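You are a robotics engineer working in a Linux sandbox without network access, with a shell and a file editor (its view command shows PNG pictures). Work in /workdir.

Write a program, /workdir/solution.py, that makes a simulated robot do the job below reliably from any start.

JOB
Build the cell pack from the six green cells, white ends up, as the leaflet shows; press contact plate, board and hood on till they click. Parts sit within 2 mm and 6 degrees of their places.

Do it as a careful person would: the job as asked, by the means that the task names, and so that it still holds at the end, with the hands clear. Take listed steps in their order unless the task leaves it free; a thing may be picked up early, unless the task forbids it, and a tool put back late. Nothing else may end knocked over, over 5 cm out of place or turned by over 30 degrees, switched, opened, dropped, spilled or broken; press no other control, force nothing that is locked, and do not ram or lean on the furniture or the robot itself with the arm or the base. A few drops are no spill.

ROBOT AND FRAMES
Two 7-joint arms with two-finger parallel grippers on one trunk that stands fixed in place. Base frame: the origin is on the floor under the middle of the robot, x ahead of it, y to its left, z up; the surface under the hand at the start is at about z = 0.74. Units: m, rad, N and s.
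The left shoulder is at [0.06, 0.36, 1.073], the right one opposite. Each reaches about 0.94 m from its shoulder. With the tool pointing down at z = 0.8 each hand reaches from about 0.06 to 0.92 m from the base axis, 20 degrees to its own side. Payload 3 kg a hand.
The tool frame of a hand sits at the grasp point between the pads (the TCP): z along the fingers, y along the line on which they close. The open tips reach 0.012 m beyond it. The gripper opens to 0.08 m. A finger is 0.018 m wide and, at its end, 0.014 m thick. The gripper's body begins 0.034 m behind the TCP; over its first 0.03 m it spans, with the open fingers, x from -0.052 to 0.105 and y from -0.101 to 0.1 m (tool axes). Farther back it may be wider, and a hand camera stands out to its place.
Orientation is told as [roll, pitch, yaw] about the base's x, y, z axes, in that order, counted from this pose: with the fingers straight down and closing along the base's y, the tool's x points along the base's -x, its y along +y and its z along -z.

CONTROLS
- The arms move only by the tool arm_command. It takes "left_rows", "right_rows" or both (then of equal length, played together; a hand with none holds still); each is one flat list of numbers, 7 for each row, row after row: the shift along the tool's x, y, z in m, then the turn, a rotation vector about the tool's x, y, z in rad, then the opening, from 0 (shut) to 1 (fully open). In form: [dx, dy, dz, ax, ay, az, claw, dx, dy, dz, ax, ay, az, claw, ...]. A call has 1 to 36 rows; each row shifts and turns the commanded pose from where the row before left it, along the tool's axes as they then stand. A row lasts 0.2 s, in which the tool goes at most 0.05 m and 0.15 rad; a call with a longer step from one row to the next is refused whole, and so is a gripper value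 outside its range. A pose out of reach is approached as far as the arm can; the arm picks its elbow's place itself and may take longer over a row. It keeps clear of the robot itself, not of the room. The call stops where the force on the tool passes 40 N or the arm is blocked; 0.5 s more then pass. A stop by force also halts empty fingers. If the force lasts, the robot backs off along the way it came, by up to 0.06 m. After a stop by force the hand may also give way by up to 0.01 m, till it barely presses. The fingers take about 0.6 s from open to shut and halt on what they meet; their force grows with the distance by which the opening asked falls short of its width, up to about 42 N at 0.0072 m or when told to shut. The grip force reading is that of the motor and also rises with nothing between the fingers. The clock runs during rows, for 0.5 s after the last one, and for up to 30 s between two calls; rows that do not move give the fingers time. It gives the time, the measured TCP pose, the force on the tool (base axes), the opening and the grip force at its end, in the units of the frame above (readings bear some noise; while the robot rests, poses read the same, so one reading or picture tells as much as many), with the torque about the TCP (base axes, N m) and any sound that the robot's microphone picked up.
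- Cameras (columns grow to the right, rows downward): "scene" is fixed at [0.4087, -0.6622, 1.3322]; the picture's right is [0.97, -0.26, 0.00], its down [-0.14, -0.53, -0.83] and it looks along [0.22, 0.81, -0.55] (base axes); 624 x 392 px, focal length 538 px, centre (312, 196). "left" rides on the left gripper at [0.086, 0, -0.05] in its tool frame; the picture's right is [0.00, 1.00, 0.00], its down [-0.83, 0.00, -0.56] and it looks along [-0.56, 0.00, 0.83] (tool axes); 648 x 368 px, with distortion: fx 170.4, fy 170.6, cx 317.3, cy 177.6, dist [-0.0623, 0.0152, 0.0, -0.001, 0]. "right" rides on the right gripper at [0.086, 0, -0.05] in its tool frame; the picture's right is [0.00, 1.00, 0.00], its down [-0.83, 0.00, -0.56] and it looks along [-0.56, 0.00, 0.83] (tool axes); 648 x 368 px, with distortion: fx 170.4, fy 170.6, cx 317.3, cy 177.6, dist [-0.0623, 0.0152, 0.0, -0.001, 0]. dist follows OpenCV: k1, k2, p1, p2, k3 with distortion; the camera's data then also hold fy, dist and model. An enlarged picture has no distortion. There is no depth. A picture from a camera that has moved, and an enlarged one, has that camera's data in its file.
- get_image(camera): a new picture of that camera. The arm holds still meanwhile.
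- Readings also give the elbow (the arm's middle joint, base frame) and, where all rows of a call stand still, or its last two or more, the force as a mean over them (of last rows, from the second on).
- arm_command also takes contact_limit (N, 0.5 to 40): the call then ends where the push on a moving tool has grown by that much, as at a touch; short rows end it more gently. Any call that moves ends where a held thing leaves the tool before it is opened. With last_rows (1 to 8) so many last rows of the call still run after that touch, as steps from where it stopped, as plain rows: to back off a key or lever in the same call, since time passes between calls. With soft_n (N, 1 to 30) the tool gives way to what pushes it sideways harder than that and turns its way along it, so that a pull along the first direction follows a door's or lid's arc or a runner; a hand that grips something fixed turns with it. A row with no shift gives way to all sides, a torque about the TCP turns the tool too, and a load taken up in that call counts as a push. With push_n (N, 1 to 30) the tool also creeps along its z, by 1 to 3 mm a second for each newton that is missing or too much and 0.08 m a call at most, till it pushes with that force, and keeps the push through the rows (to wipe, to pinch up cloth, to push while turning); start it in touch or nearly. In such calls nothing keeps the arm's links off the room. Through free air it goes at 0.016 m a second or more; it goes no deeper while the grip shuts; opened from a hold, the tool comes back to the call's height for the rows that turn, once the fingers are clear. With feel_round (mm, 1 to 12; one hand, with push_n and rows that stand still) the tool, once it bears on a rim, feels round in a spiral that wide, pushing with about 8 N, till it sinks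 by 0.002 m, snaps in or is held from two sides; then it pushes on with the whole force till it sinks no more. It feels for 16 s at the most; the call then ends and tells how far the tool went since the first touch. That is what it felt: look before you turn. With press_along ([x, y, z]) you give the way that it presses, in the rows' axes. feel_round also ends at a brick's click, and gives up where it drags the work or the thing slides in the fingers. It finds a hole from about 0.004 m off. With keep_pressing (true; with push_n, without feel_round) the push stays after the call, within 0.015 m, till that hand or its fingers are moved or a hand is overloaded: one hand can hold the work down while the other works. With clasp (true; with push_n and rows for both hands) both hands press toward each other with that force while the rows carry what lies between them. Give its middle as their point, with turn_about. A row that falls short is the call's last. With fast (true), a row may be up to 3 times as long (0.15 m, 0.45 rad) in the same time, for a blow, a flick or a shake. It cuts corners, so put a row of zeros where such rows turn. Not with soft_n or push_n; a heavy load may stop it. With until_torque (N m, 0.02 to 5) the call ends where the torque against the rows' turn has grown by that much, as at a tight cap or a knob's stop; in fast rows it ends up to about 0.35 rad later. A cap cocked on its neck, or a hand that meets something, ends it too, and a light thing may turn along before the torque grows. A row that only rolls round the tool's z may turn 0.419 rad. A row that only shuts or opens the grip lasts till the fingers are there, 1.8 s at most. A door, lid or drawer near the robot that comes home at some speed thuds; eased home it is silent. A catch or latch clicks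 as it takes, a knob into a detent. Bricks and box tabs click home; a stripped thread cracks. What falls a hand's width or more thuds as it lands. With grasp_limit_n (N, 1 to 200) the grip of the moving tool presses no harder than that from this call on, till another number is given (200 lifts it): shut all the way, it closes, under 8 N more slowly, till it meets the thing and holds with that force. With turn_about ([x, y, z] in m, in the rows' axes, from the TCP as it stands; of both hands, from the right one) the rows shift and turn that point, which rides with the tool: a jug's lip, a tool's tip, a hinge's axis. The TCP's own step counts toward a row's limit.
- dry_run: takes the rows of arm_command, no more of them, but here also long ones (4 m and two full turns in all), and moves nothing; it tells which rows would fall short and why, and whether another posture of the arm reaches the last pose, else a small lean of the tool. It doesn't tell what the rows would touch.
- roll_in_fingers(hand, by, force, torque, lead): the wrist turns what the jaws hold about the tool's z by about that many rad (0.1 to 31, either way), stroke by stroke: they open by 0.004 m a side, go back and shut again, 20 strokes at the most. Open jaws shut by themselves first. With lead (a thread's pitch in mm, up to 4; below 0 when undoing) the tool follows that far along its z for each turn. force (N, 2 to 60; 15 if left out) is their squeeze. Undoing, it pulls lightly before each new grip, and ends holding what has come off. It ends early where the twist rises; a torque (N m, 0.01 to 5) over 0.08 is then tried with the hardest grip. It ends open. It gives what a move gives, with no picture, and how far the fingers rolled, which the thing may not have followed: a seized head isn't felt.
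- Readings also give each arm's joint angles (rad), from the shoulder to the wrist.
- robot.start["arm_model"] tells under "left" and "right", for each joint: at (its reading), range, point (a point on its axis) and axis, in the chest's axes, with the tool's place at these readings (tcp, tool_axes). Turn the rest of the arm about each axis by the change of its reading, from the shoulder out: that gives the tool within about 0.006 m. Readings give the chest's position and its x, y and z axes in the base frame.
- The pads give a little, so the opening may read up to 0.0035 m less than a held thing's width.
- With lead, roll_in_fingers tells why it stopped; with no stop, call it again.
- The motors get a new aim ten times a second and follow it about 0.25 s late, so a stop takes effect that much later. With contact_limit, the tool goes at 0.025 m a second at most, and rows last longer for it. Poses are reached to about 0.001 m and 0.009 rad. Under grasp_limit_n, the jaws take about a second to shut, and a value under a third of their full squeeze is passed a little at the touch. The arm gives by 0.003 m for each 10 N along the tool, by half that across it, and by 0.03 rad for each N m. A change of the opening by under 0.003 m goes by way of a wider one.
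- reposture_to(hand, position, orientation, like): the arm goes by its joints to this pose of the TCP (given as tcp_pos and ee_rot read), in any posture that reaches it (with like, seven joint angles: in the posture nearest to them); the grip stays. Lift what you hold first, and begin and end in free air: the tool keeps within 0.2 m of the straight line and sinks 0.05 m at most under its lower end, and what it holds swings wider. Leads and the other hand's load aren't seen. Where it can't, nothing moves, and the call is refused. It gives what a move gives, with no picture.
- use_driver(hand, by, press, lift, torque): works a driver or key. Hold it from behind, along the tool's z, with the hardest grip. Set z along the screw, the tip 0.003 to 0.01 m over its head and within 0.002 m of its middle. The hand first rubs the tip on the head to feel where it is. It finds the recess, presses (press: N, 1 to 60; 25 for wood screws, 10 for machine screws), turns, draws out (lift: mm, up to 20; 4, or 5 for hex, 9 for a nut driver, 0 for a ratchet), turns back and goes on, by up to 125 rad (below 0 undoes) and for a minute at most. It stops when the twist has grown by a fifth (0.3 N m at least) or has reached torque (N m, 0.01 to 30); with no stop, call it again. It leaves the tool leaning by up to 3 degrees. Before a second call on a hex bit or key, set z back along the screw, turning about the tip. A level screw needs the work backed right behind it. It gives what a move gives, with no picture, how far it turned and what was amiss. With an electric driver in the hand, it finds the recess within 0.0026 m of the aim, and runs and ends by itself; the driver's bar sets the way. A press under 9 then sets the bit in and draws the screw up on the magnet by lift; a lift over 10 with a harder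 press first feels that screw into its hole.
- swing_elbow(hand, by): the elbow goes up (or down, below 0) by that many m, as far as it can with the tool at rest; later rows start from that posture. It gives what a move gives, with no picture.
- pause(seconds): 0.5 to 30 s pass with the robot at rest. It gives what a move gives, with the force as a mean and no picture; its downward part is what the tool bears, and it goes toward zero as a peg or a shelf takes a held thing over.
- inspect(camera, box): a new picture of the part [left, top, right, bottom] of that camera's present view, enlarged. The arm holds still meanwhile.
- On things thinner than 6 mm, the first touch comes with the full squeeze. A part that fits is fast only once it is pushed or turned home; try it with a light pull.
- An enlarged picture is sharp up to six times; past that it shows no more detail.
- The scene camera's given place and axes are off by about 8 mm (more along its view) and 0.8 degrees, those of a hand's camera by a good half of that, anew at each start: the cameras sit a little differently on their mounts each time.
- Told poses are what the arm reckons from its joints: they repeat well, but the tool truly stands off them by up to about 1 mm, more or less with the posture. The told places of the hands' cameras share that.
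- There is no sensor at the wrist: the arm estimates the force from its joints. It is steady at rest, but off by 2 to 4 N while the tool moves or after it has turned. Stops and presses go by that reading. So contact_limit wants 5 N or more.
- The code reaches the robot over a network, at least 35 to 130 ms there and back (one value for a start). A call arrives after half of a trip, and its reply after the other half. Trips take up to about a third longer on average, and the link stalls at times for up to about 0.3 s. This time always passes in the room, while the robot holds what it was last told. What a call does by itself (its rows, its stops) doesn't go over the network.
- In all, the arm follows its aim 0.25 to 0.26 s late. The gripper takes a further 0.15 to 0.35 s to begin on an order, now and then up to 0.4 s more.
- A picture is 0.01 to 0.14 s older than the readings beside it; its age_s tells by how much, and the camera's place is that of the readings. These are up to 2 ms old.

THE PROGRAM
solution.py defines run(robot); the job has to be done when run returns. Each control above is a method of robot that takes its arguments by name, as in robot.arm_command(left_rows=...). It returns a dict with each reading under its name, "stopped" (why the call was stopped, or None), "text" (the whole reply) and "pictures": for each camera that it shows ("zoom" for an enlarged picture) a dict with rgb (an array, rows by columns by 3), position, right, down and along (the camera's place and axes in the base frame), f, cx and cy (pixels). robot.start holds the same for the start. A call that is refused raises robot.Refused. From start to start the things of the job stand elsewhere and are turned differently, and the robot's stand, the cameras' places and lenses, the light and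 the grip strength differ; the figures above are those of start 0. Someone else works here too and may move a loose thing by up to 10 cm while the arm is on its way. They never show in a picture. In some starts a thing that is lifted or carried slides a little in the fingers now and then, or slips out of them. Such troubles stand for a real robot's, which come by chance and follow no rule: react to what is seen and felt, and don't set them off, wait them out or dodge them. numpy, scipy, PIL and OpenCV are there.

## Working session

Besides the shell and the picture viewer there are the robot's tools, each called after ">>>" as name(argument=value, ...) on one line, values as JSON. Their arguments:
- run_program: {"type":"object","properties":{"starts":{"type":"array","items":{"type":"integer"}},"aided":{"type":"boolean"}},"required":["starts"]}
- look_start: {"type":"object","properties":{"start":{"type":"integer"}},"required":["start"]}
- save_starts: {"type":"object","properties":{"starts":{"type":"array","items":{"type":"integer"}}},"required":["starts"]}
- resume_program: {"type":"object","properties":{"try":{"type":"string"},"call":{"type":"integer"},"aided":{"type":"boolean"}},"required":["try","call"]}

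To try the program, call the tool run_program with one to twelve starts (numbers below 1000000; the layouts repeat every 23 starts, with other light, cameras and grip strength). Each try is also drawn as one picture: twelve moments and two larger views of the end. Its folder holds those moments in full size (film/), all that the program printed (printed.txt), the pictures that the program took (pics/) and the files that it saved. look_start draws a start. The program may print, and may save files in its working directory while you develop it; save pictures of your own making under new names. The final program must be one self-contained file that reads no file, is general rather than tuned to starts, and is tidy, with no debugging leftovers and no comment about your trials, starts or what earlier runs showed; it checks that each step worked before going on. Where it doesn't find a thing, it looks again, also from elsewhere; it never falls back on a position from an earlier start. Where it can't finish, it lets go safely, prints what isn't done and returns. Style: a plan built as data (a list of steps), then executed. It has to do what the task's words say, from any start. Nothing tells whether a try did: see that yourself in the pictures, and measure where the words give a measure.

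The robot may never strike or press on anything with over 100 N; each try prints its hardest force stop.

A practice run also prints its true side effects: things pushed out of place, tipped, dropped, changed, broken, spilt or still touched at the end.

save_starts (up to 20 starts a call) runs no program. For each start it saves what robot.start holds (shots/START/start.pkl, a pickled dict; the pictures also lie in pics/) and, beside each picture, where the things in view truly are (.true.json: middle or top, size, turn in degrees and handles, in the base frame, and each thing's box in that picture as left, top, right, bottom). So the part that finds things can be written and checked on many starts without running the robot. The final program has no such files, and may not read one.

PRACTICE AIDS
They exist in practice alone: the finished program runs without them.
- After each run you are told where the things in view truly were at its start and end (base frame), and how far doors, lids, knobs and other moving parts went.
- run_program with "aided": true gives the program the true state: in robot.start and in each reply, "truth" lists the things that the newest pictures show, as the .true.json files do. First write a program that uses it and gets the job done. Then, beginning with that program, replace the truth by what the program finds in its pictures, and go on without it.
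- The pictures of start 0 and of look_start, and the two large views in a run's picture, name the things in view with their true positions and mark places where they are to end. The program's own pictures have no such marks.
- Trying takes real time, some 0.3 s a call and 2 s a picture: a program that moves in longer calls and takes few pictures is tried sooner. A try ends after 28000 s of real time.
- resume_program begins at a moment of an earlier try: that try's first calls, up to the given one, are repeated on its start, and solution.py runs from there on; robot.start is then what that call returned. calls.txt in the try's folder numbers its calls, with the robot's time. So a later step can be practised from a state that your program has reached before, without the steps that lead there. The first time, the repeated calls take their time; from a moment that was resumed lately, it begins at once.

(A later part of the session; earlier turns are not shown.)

>>> run_program(starts=[31,34,27,29,32,33,38,39])

```text
start 31: the program ran to its end; ended at 591 s after 403 calls; force stops 0; side effects: none; picture: runs/019_start31/film.png
truly, at the start (base frame, m): cell tray middle [0.678, 0.008, 0.772], turned 116.0 degrees; green cell middle [0.621, 0.113, 0.773], turned -61.0 degrees; green cell middle [0.621, 0.236, 0.773], turned -33.0 degrees; green cell middle [0.784, 0.037, 0.773], turned 4.0 degrees; green cell middle [0.674, 0.164, 0.773], turned -164.0 degrees; green cell middle [0.81, 0.383, 0.773], turned -127.0 degrees; green cell middle [0.849, 0.311, 0.773], turned 122.0 degrees; contact plate middle [0.844, -0.213, 0.746], turned -62.0 degrees; usb board middle [0.739, -0.08, 0.749], turned 90.0 degrees; case hood middle [0.729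, -0.248, 0.78], turned 163.0 degrees; board rest middle [0.728, -0.137, 0.747], turned -97.0 degrees; battery cover middle [0.75, -0.436, 0.755], turned -90.0 degrees; dead cell middle [0.736, 0.322, 0.778], turned -90.0 degrees; leaflet middle [0.979, 0.06, 0.873], turned -90.0 degrees
truly, at the end (base frame, m): cell tray middle [0.479, 0.001, 0.772], turned 90.0 degrees; green cell middle [0.491, 0.022, 0.779], turned -61.0 degrees; green cell middle [0.49, -0.021, 0.779], turned -34.0 degrees; green cell middle [0.469, -0.021, 0.779], turned 7.0 degrees; green cell middle [0.49, 0.0, 0.779], turned -164.0 degrees; green cell middle [0.469, 0.001, 0.779], turned -127.0 degrees; green cell middle [0.469, 0.022, 0.779], turned 125.0 degrees; contact plate middle [0.479, 0.001, 0.81], turned 89.0 degrees; usb board middle [0.479, 0.001, 0.82], turned 90.0 degrees; case hood middle [0.479, 0.001, 0.786], turned -91.0 degrees; dead cell middle [0.736, 0.322, 0.778], turned -90.0 degrees; battery cover middle [0.75, -0.436, 0.755], turned -90.0 degrees; cell stand middle [0.76, 0.25, 0.749], turned -90.0 degrees
put cell 4 into the tray: the left hand stopped: the held thing left the tool
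press the contact plate on: the right hand stopped: the held thing left the tool
The cell pack is built.

start 34: the program ran to its end; ended at 643 s after 425 calls; force stops 3, the hardest at 44 N; side effects: none; picture: runs/019_start34/film.png
truly, at the start (base frame, m): cell tray middle [0.485, 0.147, 0.772], turned 41.0 degrees; green cell middle [0.666, 0.033, 0.773], turned -151.0 degrees; green cell middle [0.782, 0.11, 0.773], turned -169.0 degrees; green cell middle [0.555, 0.245, 0.773], turned -174.0 degrees; green cell middle [0.737, 0.017, 0.773], turned -18.0 degrees; green cell middle [0.783, 0.325, 0.773], turned 24.0 degrees; green cell middle [0.547, 0.047, 0.773], turned -56.0 degrees; contact plate middle [0.643, -0.048, 0.746], turned -107.0 degrees; usb board middle [0.781, -0.129, 0.754], turned -180.0 degrees; case hood middle [0.642, -0.231, 0.78], turned -167.0 degrees; dead cell middle [0.686, 0.322, 0.778], turned -90.0 degrees; dead cell middle [0.734, 0.226, 0.778], turned -90.0 degrees; board rest middle [0.751, -0.108, 0.746], turned -90.0 degrees; cell stand middle [0.71, 0.25, 0.749], turned -90.0 degrees; battery cover middle [0.7, -0.436, 0.755], turned -90.0 degrees
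truly, at the end (base frame, m): cell tray middle [0.469, -0.056, 0.772], turned 33.0 degrees; green cell middle [0.474, -0.065, 0.779], turned 155.0 degrees; green cell middle [0.463, -0.047, 0.779], turned 133.0 degrees; green cell middle [0.456, -0.076, 0.779], turned 128.0 degrees; green cell middle [0.481, -0.036, 0.779], turned -75.0 degrees; green cell middle [0.445, -0.058, 0.779], turned -26.0 degrees; green cell middle [0.492, -0.054, 0.779], turned -112.0 degrees; contact plate middle [0.469, -0.056, 0.81], turned -150.0 degrees; usb board middle [0.481, -0.029, 0.823], turned -32.0 degrees; case hood middle [0.507, -0.22, 0.776], turned -85.0 degrees; dead cell middle [0.686, 0.322, 0.778], turned -90.0 degrees; battery cover middle [0.7, -0.436, 0.755], turned -90.0 degrees; cell stand middle [0.71, 0.25, 0.749], turned -90.0 degrees; dead cell middle [0.734, 0.226, 0.778], turned -90.0 degrees; wide parts rest middle [0.7, -0.52, 0.746], turned -90.0 degrees; circuit board middle [0.7, -0.52, 0.755], turned -90.0 degrees
put cell 6 into the tray: the left hand stopped: the held thing left the tool
press the board on: the board is not where it was
press the hood on: the right hand stopped: the arm fell short
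press the hood on: the right hand stopped: the force on the tool passed its limit at 42 N (the readings are from after the stop)
press the hood on: the right hand stopped: the force on the tool passed its limit at 44 N (the readings are from after the stop)
press the hood on: the right hand stopped: the force on the tool passed its limit at 41 N (the readings are from after the stop)
press the hood on: the hood has slipped
press the hood on: there is no free way for the hood
press the hood on: there is no free way for the hood
Not done: press the hood on

start 27: the program ran to its end; ended at 429 s after 285 calls; force stops 0; side effects: none; picture: runs/019_start27/film.png
truly, at the start (base frame, m): cell tray middle [0.759, 0.022, 0.772], turned -23.0 degrees; green cell middle [0.759, 0.133, 0.773], turned 3.0 degrees; green cell middle [0.592, -0.026, 0.773], turned 9.0 degrees; green cell middle [0.599, 0.122, 0.773], turned 142.0 degrees; green cell middle [0.731, 0.374, 0.773], turned -40.0 degrees; green cell middle [0.562, 0.08, 0.773], turned -129.0 degrees; green cell middle [0.511, 0.167, 0.773], turned 33.0 degrees; contact plate middle [0.659, -0.077, 0.746], turned -100.0 degrees; usb board middle [0.669, 0.027, 0.746], turned 118.0 degrees; case hood middle [0.691, -0.287, 0.78], turned -123.0 degrees; dead cell middle [0.686, 0.322, 0.778], turned -90.0 degrees; board rest middle [0.76, -0.075, 0.747], turned -90.0 degrees; dead cell middle [0.734, 0.226, 0.778], turned -90.0 degrees; cell stand middle [0.71, 0.25, 0.749], turned -90.0 degrees; leaflet middle [0.929, 0.06, 0.873], turned -90.0 degrees; battery cover middle [0.7, -0.436, 0.755], turned -90.0 degrees
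truly, at the end (base frame, m): cell tray middle [0.444, -0.015, 0.772], turned -91.0 degrees; green cell middle [0.433, -0.015, 0.779], turned 3.0 degrees; green cell middle [0.455, 0.007, 0.779], turned 9.0 degrees; green cell middle [0.433, 0.007, 0.779], turned 142.0 degrees; green cell middle [0.433, -0.036, 0.779], turned -40.0 degrees; green cell middle [0.455, -0.015, 0.779], turned -126.0 degrees; green cell middle [0.454, -0.036, 0.779], turned 33.0 degrees; contact plate middle [0.444, -0.015, 0.81], turned -91.0 degrees; usb board middle [0.444, -0.015, 0.82], turned 89.0 degrees; case hood middle [0.444, -0.015, 0.786], turned -91.0 degrees; dead cell middle [0.686, 0.322, 0.778], turned -90.0 degrees; battery cover middle [0.7, -0.436, 0.755], turned -90.0 degrees; cell stand middle [0.71, 0.25, 0.749], turned -90.0 degrees; dead cell middle [0.734, 0.226, 0.778], turned -90.0 degrees; wide parts rest middle [0.7, -0.52, 0.746], turned -90.0 degrees; circuit board middle [0.7, -0.52, 0.755], turned -90.0 degrees
The cell pack is built.

start 29: the program ran to its end; ended at 482 s after 325 calls; force stops 0; side effects: none; picture: runs/019_start29/film.png
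truly, at the start (base frame, m): cell tray middle [0.601, 0.297, 0.772], turned 78.0 degrees; green cell middle [0.679, 0.137, 0.773], turned 150.0 degrees; green cell middle [0.617, 0.082, 0.773], turned -61.0 degrees; green cell middle [0.664, 0.095, 0.773], turned -147.0 degrees; green cell middle [0.744, 0.167, 0.773], turned 142.0 degrees; green cell middle [0.717, 0.087, 0.773], turned 65.0 degrees; green cell middle [0.849, 0.352, 0.773], turned -53.0 degrees; contact plate middle [0.546, 0.076, 0.746], turned 128.0 degrees; usb board middle [0.765, -0.136, 0.746], turned 179.0 degrees; case hood middle [0.666, -0.156, 0.78], turned 15.0 degrees; board rest middle [0.81, -0.025, 0.747], turned -90.0 degrees; dead cell middle [0.736, 0.372, 0.778], turned -90.0 degrees
truly, at the end (base frame, m): cell tray middle [0.462, -0.008, 0.772], turned 89.0 degrees; green cell middle [0.472, -0.029, 0.779], turned 150.0 degrees; green cell middle [0.473, 0.013, 0.779], turned -62.0 degrees; green cell middle [0.473, -0.008, 0.779], turned -178.0 degrees; green cell middle [0.452, 0.014, 0.779], turned 64.0 degrees; green cell middle [0.451, -0.029, 0.779], turned -57.0 degrees; contact plate middle [0.462, -0.008, 0.81], turned -91.0 degrees; usb board middle [0.463, -0.007, 0.821], turned 89.0 degrees; case hood middle [0.462, -0.008, 0.786], turned 89.0 degrees; dead cell middle [0.736, 0.372, 0.778], turned -90.0 degrees; battery cover middle [0.75, -0.386, 0.755], turned -90.0 degrees; cell stand middle [0.76, 0.3, 0.749], turned -90.0 degrees; dead cell middle [0.784, 0.276, 0.778], turned -90.0 degrees; circuit board middle [0.75, -0.47, 0.755], turned -90.0 degrees; wide parts rest middle [0.75, -0.47, 0.746], turned -90.0 degrees
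The cell pack is built.

start 32: the program ran to its end; ended at 522 s after 345 calls; force stops 0; side effects: none; picture: runs/019_start32/film.png
truly, at the start (base frame, m): cell tray middle [0.793, -0.116, 0.772], turned 162.0 degrees; green cell middle [0.764, 0.208, 0.773], turned -139.0 degrees; green cell middle [0.719, 0.17, 0.773], turned 15.0 degrees; green cell middle [0.731, 0.47, 0.773], turned 29.0 degrees; green cell middle [0.874, 0.425, 0.773], turned -83.0 degrees; green cell middle [0.756, 0.114, 0.773], turned -159.0 degrees; green cell middle [0.646, 0.26, 0.773], turned 19.0 degrees; contact plate middle [0.69, -0.115, 0.746], turned -121.0 degrees; usb board middle [0.669, 0.018, 0.746], turned 21.0 degrees; case hood middle [0.638, 0.178, 0.78], turned 11.0 degrees; dead cell middle [0.736, 0.422, 0.778], turned -90.0 degrees; dead cell middle [0.784, 0.326, 0.778], turned -90.0 degrees; cell stand middle [0.76, 0.35, 0.749], turned -90.0 degrees; board rest middle [0.81, 0.025, 0.747], turned -90.0 degrees; battery cover middle [0.75, -0.336, 0.755], turned -90.0 degrees; wide parts rest middle [0.75, -0.42, 0.746], turned -90.0 degrees
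truly, at the end (base frame, m): cell tray middle [0.478, 0.004, 0.772], turned 91.0 degrees; green cell middle [0.467, 0.026, 0.779], turned -139.0 degrees; green cell middle [0.489, 0.026, 0.779], turned 14.0 degrees; green cell middle [0.467, 0.004, 0.779], turned -24.0 degrees; green cell middle [0.468, -0.017, 0.779], turned -80.0 degrees; green cell middle [0.488, 0.004, 0.779], turned -161.0 degrees; green cell middle [0.489, -0.017, 0.779], turned 19.0 degrees; contact plate middle [0.478, 0.004, 0.81], turned -89.0 degrees; usb board middle [0.478, 0.004, 0.82], turned 90.0 degrees; case hood middle [0.478, 0.004, 0.786], turned 91.0 degrees; dead cell middle [0.736, 0.422, 0.778], turned -90.0 degrees; battery cover middle [0.75, -0.336, 0.755], turned -90.0 degrees; circuit board middle [0.75, -0.42, 0.755], turned -90.0 degrees; cell stand middle [0.76, 0.35, 0.749], turned -90.0 degrees; wide parts rest middle [0.75, -0.42, 0.746], turned -90.0 degrees; dead cell middle [0.784, 0.326, 0.778], turned -90.0 degrees
put cell 5 into the tray: the left hand stopped: the held thing left the tool
The cell pack is built.

start 33: the program ran to its end; ended at 776 s after 656 calls; force stops 0; side effects: none; picture: runs/019_start33/film.png
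truly, at the start (base frame, m): cell tray middle [0.702, -0.143, 0.772], turned 78.0 degrees; green cell middle [0.72, 0.121, 0.773], turned -95.0 degrees; green cell middle [0.631, 0.332, 0.773], turned 146.0 degrees; green cell middle [0.678, 0.112, 0.773], turned -129.0 degrees; green cell middle [0.844, 0.376, 0.773], turned 26.0 degrees; green cell middle [0.639, 0.162, 0.773], turned -176.0 degrees; green cell middle [0.791, 0.427, 0.773], turned 116.0 degrees; contact plate middle [0.571, 0.137, 0.746], turned -71.0 degrees; usb board middle [0.671, 0.019, 0.746], turned 15.0 degrees; case hood middle [0.558, 0.037, 0.78], turned 93.0 degrees; dead cell middle [0.686, 0.372, 0.778], turned -90.0 degrees; dead cell middle [0.734, 0.276, 0.778], turned -90.0 degrees; cell stand middle [0.71, 0.3, 0.749], turned -90.0 degrees; board rest middle [0.76, -0.025, 0.747], turned -90.0 degrees; battery cover middle [0.7, -0.386, 0.755], turned -90.0 degrees
truly, at the end (base frame, m): cell tray middle [0.431, -0.093, 0.772], turned 90.0 degrees; green cell middle [0.442, -0.093, 0.779], turned -98.0 degrees; green cell middle [0.51, 0.248, 0.773], turned 146.0 degrees; green cell middle [0.442, -0.071, 0.779], turned -129.0 degrees; green cell middle [0.844, 0.376, 0.773], turned 26.0 degrees; green cell middle [0.656, 0.105, 0.749], turned -170.0 degrees; green cell middle [0.791, 0.427, 0.773], turned 116.0 degrees; contact plate middle [0.571, 0.137, 0.746], turned -71.0 degrees; usb board middle [0.671, 0.019, 0.746], turned 15.0 degrees; case hood middle [0.558, 0.037, 0.78], turned 93.0 degrees; dead cell middle [0.686, 0.372, 0.778], turned -90.0 degrees; battery cover middle [0.7, -0.386, 0.755], turned -90.0 degrees; cell stand middle [0.71, 0.3, 0.749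], turned -90.0 degrees; dead cell middle [0.734, 0.276, 0.778], turned -90.0 degrees; circuit board middle [0.7, -0.47, 0.755], turned -90.0 degrees; wide parts rest middle [0.7, -0.47, 0.746], turned -90.0 degrees
put cell 2 into the tray: the right hand stopped: the held thing left the tool
put cell 3 into the tray: the cell can't be taken up upright
put cell 3 into the tray: the cell can't be taken up upright
put cell 3 into the tray: the cell can't be taken up upright
put cell 3 into the tray: the left hand stopped: the held thing left the tool
put cell 3 into the tray: the cell can't be taken up upright
put cell 3 into the tray: the cell can't be taken up upright
put cell 3 into the tray: the cell can't be taken up upright
Not done: put cell 3 into the tray
Not done: put cell 4 into the tray
Not done: put cell 5 into the tray
Not done: put cell 6 into the tray
Not done: press the contact plate on
Not done: press the board on
Not done: press the hood on

start 38: the program ran to its end; ended at 497 s after 342 calls; force stops 0; side effects: none; picture: runs/019_start38/film.png
truly, at the start (base frame, m): cell tray middle [0.707, 0.056, 0.772], turned -93.0 degrees; green cell middle [0.815, 0.36, 0.773], turned 48.0 degrees; green cell middle [0.613, 0.055, 0.773], turned -79.0 degrees; green cell middle [0.622, 0.101, 0.773], turned 69.0 degrees; green cell middle [0.636, 0.17, 0.773], turned -165.0 degrees; green cell middle [0.849, 0.21, 0.773], turned -47.0 degrees; green cell middle [0.836, 0.262, 0.773], turned -57.0 degrees; contact plate middle [0.616, -0.038, 0.746], turned -90.0 degrees; usb board middle [0.654, -0.151, 0.746], turned 97.0 degrees; case hood middle [0.787, 0.047, 0.78], turned -70.0 degrees; dead cell middle [0.736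, 0.322, 0.778], turned -90.0 degrees; board rest middle [0.81, -0.075, 0.747], turned -90.0 degrees; cell stand middle [0.76, 0.25, 0.749], turned -90.0 degrees; dead cell middle [0.784, 0.226, 0.778], turned -90.0 degrees; battery cover middle [0.75, -0.436, 0.755], turned -90.0 degrees
truly, at the end (base frame, m): cell tray middle [0.481, 0.0, 0.772], turned -91.0 degrees; green cell middle [0.47, 0.0, 0.779], turned 48.0 degrees; green cell middle [0.492, 0.021, 0.779], turned -110.0 degrees; green cell middle [0.492, -0.001, 0.779], turned 70.0 degrees; green cell middle [0.491, -0.022, 0.779], turned -166.0 degrees; green cell middle [0.47, -0.022, 0.779], turned -59.0 degrees; green cell middle [0.471, 0.021, 0.779], turned -57.0 degrees; contact plate middle [0.481, 0.0, 0.81], turned -91.0 degrees; usb board middle [0.481, 0.0, 0.82], turned 89.0 degrees; case hood middle [0.481, 0.0, 0.786], turned -91.0 degrees; dead cell middle [0.736, 0.322, 0.778], turned -90.0 degrees; battery cover middle [0.75, -0.436, 0.755], turned -90.0 degrees; cell stand middle [0.76, 0.25, 0.749], turned -90.0 degrees
press the contact plate on: the left hand stopped: the held thing left the tool
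The cell pack is built.

start 39: the program ran to its end; ended at 523 s after 350 calls; force stops 0; side effects: none; picture: runs/019_start39/film.png
truly, at the start (base frame, m): cell tray middle [0.595, 0.365, 0.772], turned -2.0 degrees; green cell middle [0.756, 0.171, 0.773], turned 102.0 degrees; green cell middle [0.656, 0.121, 0.773], turned 51.0 degrees; green cell middle [0.826, 0.318, 0.773], turned 82.0 degrees; green cell middle [0.667, 0.384, 0.773], turned 89.0 degrees; green cell middle [0.701, 0.126, 0.773], turned -111.0 degrees; green cell middle [0.838, 0.153, 0.773], turned -161.0 degrees; contact plate middle [0.758, -0.162, 0.746], turned 47.0 degrees; usb board middle [0.663, 0.241, 0.746], turned -150.0 degrees; case hood middle [0.661, -0.084, 0.78], turned -19.0 degrees; board rest middle [0.81, 0.025, 0.747], turned -90.0 degrees; dead cell middle [0.736, 0.422, 0.778], turned -90.0 degrees; cell stand middle [0.76, 0.35, 0.749], turned -90.0 degrees; dead cell middle [0.784, 0.326, 0.778], turned -90.0 degrees; leaflet middle [0.979, 0.16, 0.873], turned -90.0 degrees; battery cover middle [0.75, -0.336, 0.755], turned -90.0 degrees
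truly, at the end (base frame, m): cell tray middle [0.483, -0.001, 0.772], turned -90.0 degrees; green cell middle [0.494, 0.02, 0.779], turned 51.0 degrees; green cell middle [0.472, -0.001, 0.779], turned 81.0 degrees; green cell middle [0.473, 0.021, 0.779], turned 88.0 degrees; green cell middle [0.494, -0.001, 0.779], turned -100.0 degrees; contact plate middle [0.483, -0.001, 0.81], turned -91.0 degrees; usb board middle [0.483, -0.001, 0.82], turned -91.0 degrees; case hood middle [0.483, -0.001, 0.786], turned -90.0 degrees; dead cell middle [0.736, 0.422, 0.778], turned -90.0 degrees; battery cover middle [0.75, -0.336, 0.755], turned -90.0 degrees; circuit board middle [0.75, -0.42, 0.755], turned -90.0 degrees; wide parts rest middle [0.75, -0.42, 0.746], turned -90.0 degrees; cell stand middle [0.76, 0.35, 0.749], turned -90.0 degrees; dead cell middle [0.784, 0.326, 0.778], turned -90.0 degrees
put cell 2 into the tray: the left hand stopped: the held thing left the tool
The cell pack is built.
```

```bash
cd /workdir && wc -l src/*.py dev/*.py && cat src/10_base.py src/15_shapes.py src/20_arm.py
```

```text
    97 src/10_base.py
   182 src/15_shapes.py
   194 src/20_arm.py
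   250 src/30_vision.py
   222 src/40_find.py
    87 src/50_room.py
   165 src/60_look.py
   309 src/70_carry.py
   272 src/80_build.py
    53 dev/base.py
     9 dev/c1.py
    45 dev/cal0.py
    27 dev/dims.py
    40 dev/dims2.py
    31 dev/e1.py
    64 dev/e2.py
    12 dev/e3.py
    12 dev/e4.py
     8 dev/e5.py
    17 dev/e6.py
     7 dev/e7.py
     7 dev/e8.py
     6 dev/ed.py
    11 dev/f1.py
    12 dev/f2.py
    12 dev/f3.py
    10 dev/g1.py
    30 dev/k1.py
    13 dev/lay.py
     7 dev/lay2.py
    24 dev/lib.py
    13 dev/models.py
    15 dev/mont.py
    50 dev/plansim.py
    14 dev/r1.py
     4 dev/show.py
     3 dev/show2.py
    29 dev/spy.py
    15 dev/t1.py
  2378 total
"""Builds the cell pack: six cells into the tray, then contact plate, board and hood."""
import contextlib
import functools
import itertools
import math
import re
from dataclasses import dataclass, field

import cv2
import numpy as np
from scipy.optimize import least_squares
from scipy.spatial import ConvexHull, cKDTree
from scipy.spatial.transform import Rotation

MM = 0.001
X, Y, Z = np.eye(3)
TOOL_DOWN = np.diag([-1.0, 1.0, -1.0])


class Trouble(Exception):
    """A step went wrong in a way that a new look and another try may mend."""


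# ---------------------------------------------------------------- poses (4 x 4 matrices)

def turn(vector):
    return cv2.Rodrigues(np.asarray(vector, float))[0]


def turn_vector(matrix):
    return Rotation.from_matrix(matrix).as_rotvec()


def pose(place=(0, 0, 0), axes=np.eye(3)):
    out = np.eye(4)
    out[:3, :3], out[:3, 3] = axes, place
    return out


def inverse(p):
    return pose(-p[:3, :3].T @ p[:3, 3], p[:3, :3].T)


def apply(p, points):
    return np.asarray(points, float) @ p[:3, :3].T + p[:3, 3]


def shifted(p, by):
    return pose(p[:3, 3] + by, p[:3, :3])


def at_height(p, z):
    return shifted(p, (z - p[2, 3]) * Z)


def turned(where, degrees):
    return [where @ pose(axes=turn(math.radians(angle) * Z)) for angle in degrees]


def unit(v):
    return v / np.maximum(np.linalg.norm(v, axis=-1, keepdims=True), 1e-12)


def wrap(angle, period=2 * math.pi):
    return (angle + period / 2) % period - period / 2


def heading(angle):
    return np.array([math.cos(angle), math.sin(angle), 0.0])


def lean_and_yaw(axes):
    """Splits a rotation into a turn about the vertical and a lean (level rotation vector) after it."""
    lean = unit(np.cross(Z, axes[:, 2])) * math.acos(np.clip(axes[2, 2], -1, 1))
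    level = turn(-lean) @ axes
    return lean, math.atan2(level[1, 0], level[0, 0])


def tilt_of(p):
    return math.acos(np.clip(p[2, 2], -1, 1))


def yaw_of(p):
    return lean_and_yaw(p[:3, :3])[1]


def apart(a, b):
    return float(np.linalg.norm(a[:3, 3] - b[:3, 3]))


def close(a, b, distance, angle):
    return apart(a, b) < distance and np.linalg.norm(turn_vector(a[:3, :3].T @ b[:3, :3])) < angle


def tool_axes(yaw, pitch=0.0):
    """The camera faces along yaw; with a positive pitch it looks more steeply down."""
    return turn(yaw * Z) @ turn(pitch * Y) @ TOOL_DOWN


# ---------------------------------------------------------------- shapes (sizes are given in mm)

# How the inside of an edge differs from its outside: weights on red, green and blue,
# and last the weight of a step in brightness either way.
LIGHT = np.array([0.33, 0.34, 0.33, 0])
DARK = -LIGHT
LIGHT_OR_DARK = np.array([0, 0, 0, 1.0])
GREEN = np.array([-0.65, 1.0, -0.35, 0])
BLUE = np.array([-0.8, -0.2, 1.0, 0])
RED = np.array([1.0, -0.8, -0.2, 0])
TAN = np.array([1.0, 0.0, -1.0, 0])
CREAM = LIGHT_OR_DARK + TAN


def rectangle(half_x, half_y, z, x=0.0, y=0.0):
    return np.array([[x - half_x, y - half_y, z], [x + half_x, y - half_y, z],
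                     [x + half_x, y + half_y, z], [x - half_x, y + half_y, z]]) * MM


def circle(radius, z, x=0.0, y=0.0, corners=36):
    angle = np.arange(corners) * 2 * math.pi / corners
    return np.c_[x + radius * np.cos(angle), y + radius * np.sin(angle), np.full(corners, z)] * MM


def rounded(half_x, half_y, z, radius):
    ring = circle(radius, z, corners=12) @ turn(math.pi / 12 * Z)
    return ring + np.sign(ring) * [half_x - 0.966 * radius, half_y - 0.966 * radius, 0] * MM


def spaced(a, b, gap):
    count = max(1, round(np.linalg.norm(b - a) / gap))
    return a + np.outer((np.arange(count) + 0.5) / count, b - a)


class Solid:
    """A convex body round some outlines; look tells how it stands out from what is behind it."""

    def __init__(self, *outlines, look=None):
        self.corners, self.look = np.vstack(outlines), look
        self.hull = ConvexHull(self.corners)
        planes = np.unique(self.hull.equations.round(6), axis=0)
        self.normals, self.offsets = planes[:, :3], planes[:, 3]

    def edges(self):
        for face, others in enumerate(self.hull.neighbors):
            for k, other in enumerate(others):
                one, two = self.hull.equations[[face, other], :3]
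                if other > face and one @ two < 0.9999:
                    yield *self.corners[np.delete(self.hull.simplices[face], k)], one, two

    def distance(self, points):
        return (points @ self.normals.T + self.offsets).max(axis=1)

    def crossing(self, eye, points, grown=0.0):
        """Where the rays from the eye enter the body, in parts of the way to the points; inf for a miss."""
        start = self.normals @ eye + self.offsets - grown
        rate = (points - eye) @ self.normals.T
        share = -start / np.where(np.abs(rate) < 1e-12, 1e-12, rate)
        enter = np.where(rate < 0, share, 0).max(axis=1)
        leave = np.where(rate >= 0, share, np.inf).min(axis=1)
        return np.where(enter < leave, enter, np.inf)

    def surface(self, gap):
        points = [self.corners]
        for a, b, c in self.corners[self.hull.simplices]:
            count = math.ceil(max(np.linalg.norm([b - a, c - a], axis=1)) / gap)
            u, v = np.mgrid[:count + 1, :count + 1].reshape(2, -1) / count
            points.append((a + np.outer(u, b - a) + np.outer(v, c - a))[u + v <= 1.0001])
        points = np.vstack(points)
        return points[np.unique(np.round(points / gap), axis=0, return_index=True)[1]]


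def block(half_x, half_y, low, high, x=0.0, y=0.0, look=None):
    return Solid(rectangle(half_x, half_y, low, x, y), rectangle(half_x, half_y, high, x, y), look=look)


def rod(radius, low, high, x=0.0, bevel=1.0, corners=36, look=None):
    rings = ((radius - bevel, low), (radius, low + bevel), (radius, high - bevel), (radius - bevel, high))
    return Solid(*(circle(r, z, x, corners=corners) for r, z in rings), look=look)


class Shape:
    """A thing as solids and as marks on its faces. Its origin is the middle of its foot, x its long axis."""

    def __init__(self, name, solids, marks=(), gap=2 * MM):
        self.name, self.solids, self.marks = name, solids, marks
        self.corners = np.vstack([solid.corners for solid in solids])
        self.half = np.abs(self.corners[:, :2]).max(axis=0)
        self.height = self.corners[:, 2].max()
        self.middle = self.height / 2 * Z
        self.radius = np.linalg.norm(self.corners - self.middle, axis=1).max()
        self.upended = pose(self.height * Z, turn(math.pi * Y))
        self.is_round = abs(self.half[0] - self.half[1]) < 0.1 * MM
        self.cloud = np.vstack([solid.surface(2 * gap) for solid in solids])
        samples = []
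        for solid in solids:
            if solid.look is not None:
                for a, b, one, two in solid.edges():
                    samples += [(p, unit(b - a), unit(one + two), one, two, solid.look) for p in spaced(a, b, gap)]
        outlines = len(samples)
        for outline, look in marks:
            up = unit(np.cross(outline[1] - outline[0], outline[2] - outline[1]))
            for a, b in zip(outline, np.roll(outline, -1, axis=0)):
                samples += [(p, unit(b - a), np.cross(unit(b - a), up), up, up, look) for p in spaced(a, b, gap)]
        self.at, self.way, self.out, self.face_one, self.face_two, self.look = map(np.array, zip(*samples))
        self.is_mark = np.arange(len(samples)) >= outlines

    def shown(self, eye):
        """The edge samples that an eye at this place in the thing's frame sees."""
        sight = unit(eye - self.at)
        one, two = (sight * self.face_one).sum(axis=1), (sight * self.face_two).sum(axis=1)
        index = np.flatnonzero(np.where(self.is_mark, one > 0.2, one * two < 0))
        mark = self.is_mark[index]
        beside = self.at[index] + 0.5 * MM * self.out[index] + 0.2 * MM * self.face_one[index] * mark[:, None]
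        nearest = np.min([solid.crossing(eye, beside) for solid in self.solids], axis=0)
        return index[np.where(mark, nearest > 1, np.isinf(nearest))]

    def joined(self, part, seat):
        """This shape with the part on its seat."""
        solids = [Solid(apply(seat, solid.corners), look=solid.look) for solid in part.solids]
        marks = [(apply(seat, outline), look) for outline, look in part.marks]
        return Shape("pack", [*self.solids, *solids], [*self.marks, *marks])

    def box(self, margin):
        x, y = self.half + margin
        return np.array([[s * x, t * y, z] for s in BOTH for t in BOTH for z in (0, self.height)])


BOTH = (-1, 1)
PITCH = 21.4

CELL = Shape("cell", [rod(9.1, 0, 64.7, look=GREEN)],
             [(circle(7.05, 64.7, corners=24), 0.5 * LIGHT - GREEN), (circle(3.75, 65.15, corners=12), LIGHT_OR_DARK)])
TRAY = Shape("tray", [
    Solid(rounded(35.7, 25, 0, 2), rounded(35.7, 25, 5.7, 2), look=DARK),
    Solid(rectangle(33.4, 22.6, 5.7), rectangle(33.4, 22.6, 22.7), rectangle(32.4, 21.6, 23.8), look=DARK),
    *(rod(3.2, 20, 63.3, x=s * PITCH / 2, corners=16, look=DARK) for s in BOTH)])
PLATE = Shape("contact plate", [
    block(33.3, 22.6, 0.9, 9.5, look=DARK),
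    *(block(1, 21.2, 9.5, 12.35, x=s * 29.7, look=DARK) for s in BOTH),
    *(block(30.7, 1, 9.5, 12.35, y=s * 20.2, look=DARK) for s in BOTH)],
    [(rectangle(25.05, 3.56, 9.95, y=s * PITCH / 2), LIGHT) for s in BOTH])
BOARD = Shape("board", [
    block(27.83, 17.84, 0.2, 1.4, look=GREEN), *(block(3.5, 7.2, 1.4, 12.8, x=s * 19) for s in BOTH)],
    [(rectangle(1.05, 5.8, 13, x=s * 19.8), BLUE) for s in BOTH])
HOOD = Shape("hood", [
    Solid(rounded(35.65, 24.95, 0, 2), rounded(35.65, 24.95, 79.7, 2), rounded(34.85, 24.15, 80.5, 2), look=CREAM)],
    [(rectangle(4.2, 7.9, 80.5, x=s * 19), DARK) for s in BOTH])

PARTS = (CELL, HOOD, TRAY, BOARD, PLATE)

DEAD_CELL = Shape("dead cell", [rod(9.1, 5, 69.7, corners=12), rod(9.2, 29, 47, bevel=0.1, look=RED)],
                  [(circle(7.05, 69.7, corners=12), LIGHT)], gap=1.5 * MM)
STAND = Shape("cell stand", [block(90, 42, 0, 18.5, look=TAN)], gap=4 * MM)
REST = Shape("board rest", [block(38, 28, 0, 3, look=CREAM), block(20, 10, 3, 13)])
LEAFLET = Shape("leaflet", [Solid(rectangle(96.5, 210, 0), rectangle(1, 210, 265, x=25), look=0.5 * LIGHT + CREAM)],
                gap=8 * MM)
MAT = Shape("mat", [block(370, 390, -1, 0, look=-TAN)], gap=20 * MM)


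@dataclass(eq=False)
class Thing:
    shape: Shape
    pose: np.ndarray
    doubted: bool = False

    @property
    def middle(self):
        return apply(self.pose, self.shape.middle)

    @property
    def cloud(self):
        return apply(self.pose, self.shape.cloud)

    def box(self, margin=10 * MM):
        return apply(self.pose, self.shape.box(margin))

    def distance(self, points):
        local = apply(inverse(self.pose), points)
        return min(solid.distance(local).min() for solid in self.shape.solids)


# ---------------------------------------------------------------- arms

FULL_OPENING = 80 * MM
CAMERA_MOUNT = pose([0.086, 0.0, -0.05], turn(-0.5972 * Y) @ turn(math.pi / 2 * Z))
ELBOW_RADIUS, WRIST_RADIUS = 0.105, 0.075


class Joints:
    """An arm's chain of joints, to foresee where its elbow and wrist go."""

    def __init__(self, model, chest):
        self.at, self.axes = np.array(model["at"]), unit(np.array(model["axis"]))
        self.points = np.add(model["point"], chest)
        self.tool = pose(np.add(model["tcp"], chest), np.transpose(model["tool_axes"]))
        self.low, self.high = np.transpose(model["range"])
        self.straight = self.at * [0, 1, 0, 1, 0, 1, 0]

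    def chain(self, angles):
        """The tool's pose, and each joint's point and axis."""
        moved, points, axes = np.eye(4), [], []
        for point, axis, angle in zip(self.points, self.axes, angles - self.at):
            points.append(apply(moved, point))
            axes.append(moved[:3, :3] @ axis)
            moved = moved @ pose(point, turn(axis * angle)) @ pose(-point)
        return moved @ self.tool, np.array(points), np.array(axes)

    def follow(self, angles, poses, wall):
        """The angles after the tool has gone through the poses; None if it can't, or if the arm would near the wall."""
        angles = np.array(angles)
        tool, points, axes = self.chain(angles)
        limits = np.maximum(wall - np.array([ELBOW_RADIUS, WRIST_RADIUS]), points[3:5, 1] + 2 * MM)
        for goal in poses:
            for _ in range(12):
                error = np.r_[goal[:3, 3] - tool[:3, 3], np.cross(tool[:3, :3].T, goal[:3, :3].T).sum(axis=0) / 2]
                if np.abs(error).max() < 1.5 * MM:
                    break
                rates = np.c_[np.cross(axes, tool[:3, 3] - points), axes]
                angles += rates @ np.linalg.solve(rates.T @ rates + 1e-4 * np.eye(6), error)
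                tool, points, axes = self.chain(angles)
            else:
                return None
            if np.any((angles < self.low) | (angles > self.high)) or np.any(points[3:5, 1] > limits):
                return None
        return angles


class Arm:
    """One arm with its gripper. It keeps track of the commanded pose, from which rows count."""

    def __init__(self, robot, side):
        self.robot, self.side = robot, side
        self.sign = 1 if side == "left" else -1
        self.joints = Joints(robot.start["arm_model"][side], robot.start["chest position"])
        self.shoulder = self.joints.points[0]
        self.rest = pose([0.38, 0.33 * self.sign, 0.96], tool_axes(-0.4 * self.sign))
        self.lens = robot.start["pictures"][side]
        self.mount = CAMERA_MOUNT
        self.wall = math.inf
        self.clicks = 0
        self.read(robot.start)
        self.aim, self.opening = self.pose, self.width

    def read(self, reply):
        self.stopped = reply.get("stopped")
        axes = Rotation.from_euler("xyz", reply[self.side + "_ee_rot"]).as_matrix() @ TOOL_DOWN
        self.pose = pose(reply[self.side + "_tcp_pos"], axes)
        self.angles = np.array(reply[self.side + "_joint angles"])
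        self.width = reply[self.side + "_gripper_width"]
        self.force = np.array(reply[self.side + "_force"])
        self.clicks += len(re.findall(r"heard:.*(snap|click)", reply.get("text", "")))

    def bearing(self, place):
        return math.atan2(place[1] - self.shoulder[1], place[0] - self.shoulder[0])

    def lean_and_yaw(self, p):
        """The yaw is unwrapped about the middle of the wrist's range."""
        lean, yaw = lean_and_yaw(p[:3, :3] @ TOOL_DOWN)
        middle = self.bearing(p[:3, 3]) - self.sign * math.pi / 4
        return lean, middle + wrap(yaw - middle)

    def between(self, a, b, step=0.045, swing=0.14):
        """Poses from a (left out) to b; the wrist turns the way that its range allows."""
        (lean_a, yaw_a), (lean_b, yaw_b) = self.lean_and_yaw(a), self.lean_and_yaw(b)
        angle = abs(yaw_b - yaw_a) + np.linalg.norm(lean_b - lean_a)
        count = max(1, math.ceil(apart(a, b) / step), math.ceil(angle / swing))
        return [pose(a[:3, 3] + s * (b[:3, 3] - a[:3, 3]),
                     turn(lean_a + s * (lean_b - lean_a)) @ tool_axes(yaw_a + s * (yaw_b - yaw_a)))
                for s in np.arange(1, count + 1) / count]

    def along(self, waypoints, **pace):
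        return [waypoints[0]] + [p for a, b in zip(waypoints, waypoints[1:]) for p in self.between(a, b, **pace)]

    def stretch(self, p):
        """The wrist's distance from the shoulder."""
        back = p[:3, 3] - 0.207 * p[:3, 2] - self.shoulder
        along = back @ p[:3, 2]
        return math.hypot(along, np.linalg.norm(back - along * p[:3, 2]) - 0.088)

    def reaches(self, p):
        """A quick test by the arm's length, the range of the wrist and the other hand's resting place."""
        twist = self.lean_and_yaw(p)[1] - self.bearing(p[:3, 3]) + self.sign * math.pi / 4
        from_other = np.linalg.norm(p[:2, 3] - self.rest[:2, 3] * [1, -1])
        return self.stretch(p) < 0.708 and abs(twist) < 2.65 and from_other > 0.24

    def posture(self, p):
        """The joint angles at this pose for an arm that isn't wound up, or None."""
        start = self.joints.straight
        return self.joints.follow(start, self.between(self.joints.chain(start)[0], p, 0.08, 0.3), self.wall)

    def can_follow(self, waypoints, angles):
        return angles is not None and self.joints.follow(angles, self.along(waypoints, swing=0.2), self.wall) is not None

    def unwind(self):
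        """The shoulder's joints creep against each other as the hand goes about; this sets them back, if it can."""
        like = self.posture(self.aim)
        if like is not None:
            orientation = Rotation.from_matrix(self.aim[:3, :3] @ TOOL_DOWN).as_euler("xyz")
            with contextlib.suppress(self.robot.Refused):
                self.read(self.robot.reposture_to(hand=self.side, position=self.aim[:3, 3].tolist(),
                                                  orientation=orientation.tolist(), like=like.tolist()))
                self.aim = self.pose

    def rows(self, poses):
        flat = []
        for a, b in zip(poses, poses[1:]):
            change = inverse(a) @ b
            flat += [*change[:3, 3], *turn_vector(change[:3, :3]), np.clip(self.opening / FULL_OPENING, 0, 1)]
        return {self.side + "_rows": [float(value) for value in flat]}

    def move(self, *waypoints, step=0.045, swing=0.14, **options):
        """Goes through the waypoints. Returns why the arm stopped early, or None."""
        poses = self.along([self.aim, *waypoints], step=step, swing=swing)
        for first in range(0, len(poses) - 1, 36):
            part = poses[first:first + 37]
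            self.read(self.robot.arm_command(**self.rows(part), **options))
            self.aim = part[-1]
            if not self.stopped and "push_n" not in options and not close(self.aim, self.pose, 9 * MM, 0.04):
                self.stopped = "the arm fell short"
            if self.stopped or "push_n" in options:
                self.aim = self.pose
                break
        return self.stopped

    def go(self, *waypoints, **options):
        """A move that should meet nothing."""
        if self.move(*waypoints, **options):
            raise Trouble(f"the {self.side} hand stopped: {self.stopped.split(';')[0].split(': ')[-1]}")

    def settle(self, goal, point=(0, 0, 0), within=0.35 * MM):
        """Goes to a pose in free air, and on till this point of the tool is over its place. Gives the aim's offset."""
        offset = np.zeros(3)
        self.go(goal, goal, step=0.02)
        for _ in range(3):
            error = (apply(goal, point) - apply(self.pose, point)) * [1, 1, 0.4]
            if np.linalg.norm(error) < within:
                break
            offset += 0.8 * error
            self.go(shifted(goal, offset + 2 * MM * Z), shifted(goal, offset), shifted(goal, offset))
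        return offset

    def grip(self, opening, **options):
        self.opening = opening
        self.move(self.aim, **options)
        return self.width

    def look(self, points=None):
        """A picture enlarged on these points, or of the camera's whole field."""
        limits = np.array(self.lens["rgb"].shape[1::-1])
        box = np.r_[0, 0, limits]
        if points is not None:
            local = apply(inverse(self.pose @ self.mount), points)
            flat = np.clip(local[:, :2] / np.maximum(local[:, 2:], 0.01), -2.2, 2.2)
            square = (flat ** 2).sum(axis=1, keepdims=True)
            k1, k2 = self.lens["dist"][:2]
            pixels = flat * (1 + k1 * square + k2 * square ** 2) * self.lens["f"] + [self.lens["cx"], self.lens["cy"]]
            half = np.minimum(np.maximum(np.ptp(pixels, axis=0) / 2, limits / 12), limits / 2)
            middle = np.clip((pixels.min(axis=0) + pixels.max(axis=0)) / 2, half, limits - half)
            box = np.r_[middle - half, middle + half]
        picture = self.robot.inspect(camera=self.side, box=[round(float(v)) for v in box])["pictures"]["zoom"]
        return View(picture, self.pose @ self.mount, self.pose, self.width)

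    def lookouts(self, attempt=0):
        """Poses high over the table; they differ from one attempt to the next."""
        places = {"left": ((0.48, 0.12, 0.1), (0.52, 0.31, -0.1)), "right": ((0.52, 0.0, 0.0), (0.46, -0.2, 0.35))}
        ahead = ((0, 0), (-0.1, 0), (0.12, -0.08), (-0.06, 0.1))[attempt % 4]
        poses = [pose([x + more, y, 1.1], tool_axes(yaw, -0.08)) for (x, y, yaw), more in zip(places[self.side], ahead)]
        return [p for p in poses if self.posture(p) is not None]

    def overlook(self):
        """Two pictures of the table this side of the fingers: its far part, and all of it."""
        fields = ([[-0.7, -0.47, 1], [0.7, 0.32, 1]], [[-1.4, -1.2, 1], [1.4, 0.32, 1]])
        return [self.look(apply(self.pose @ self.mount, corners)) for corners in fields]
```

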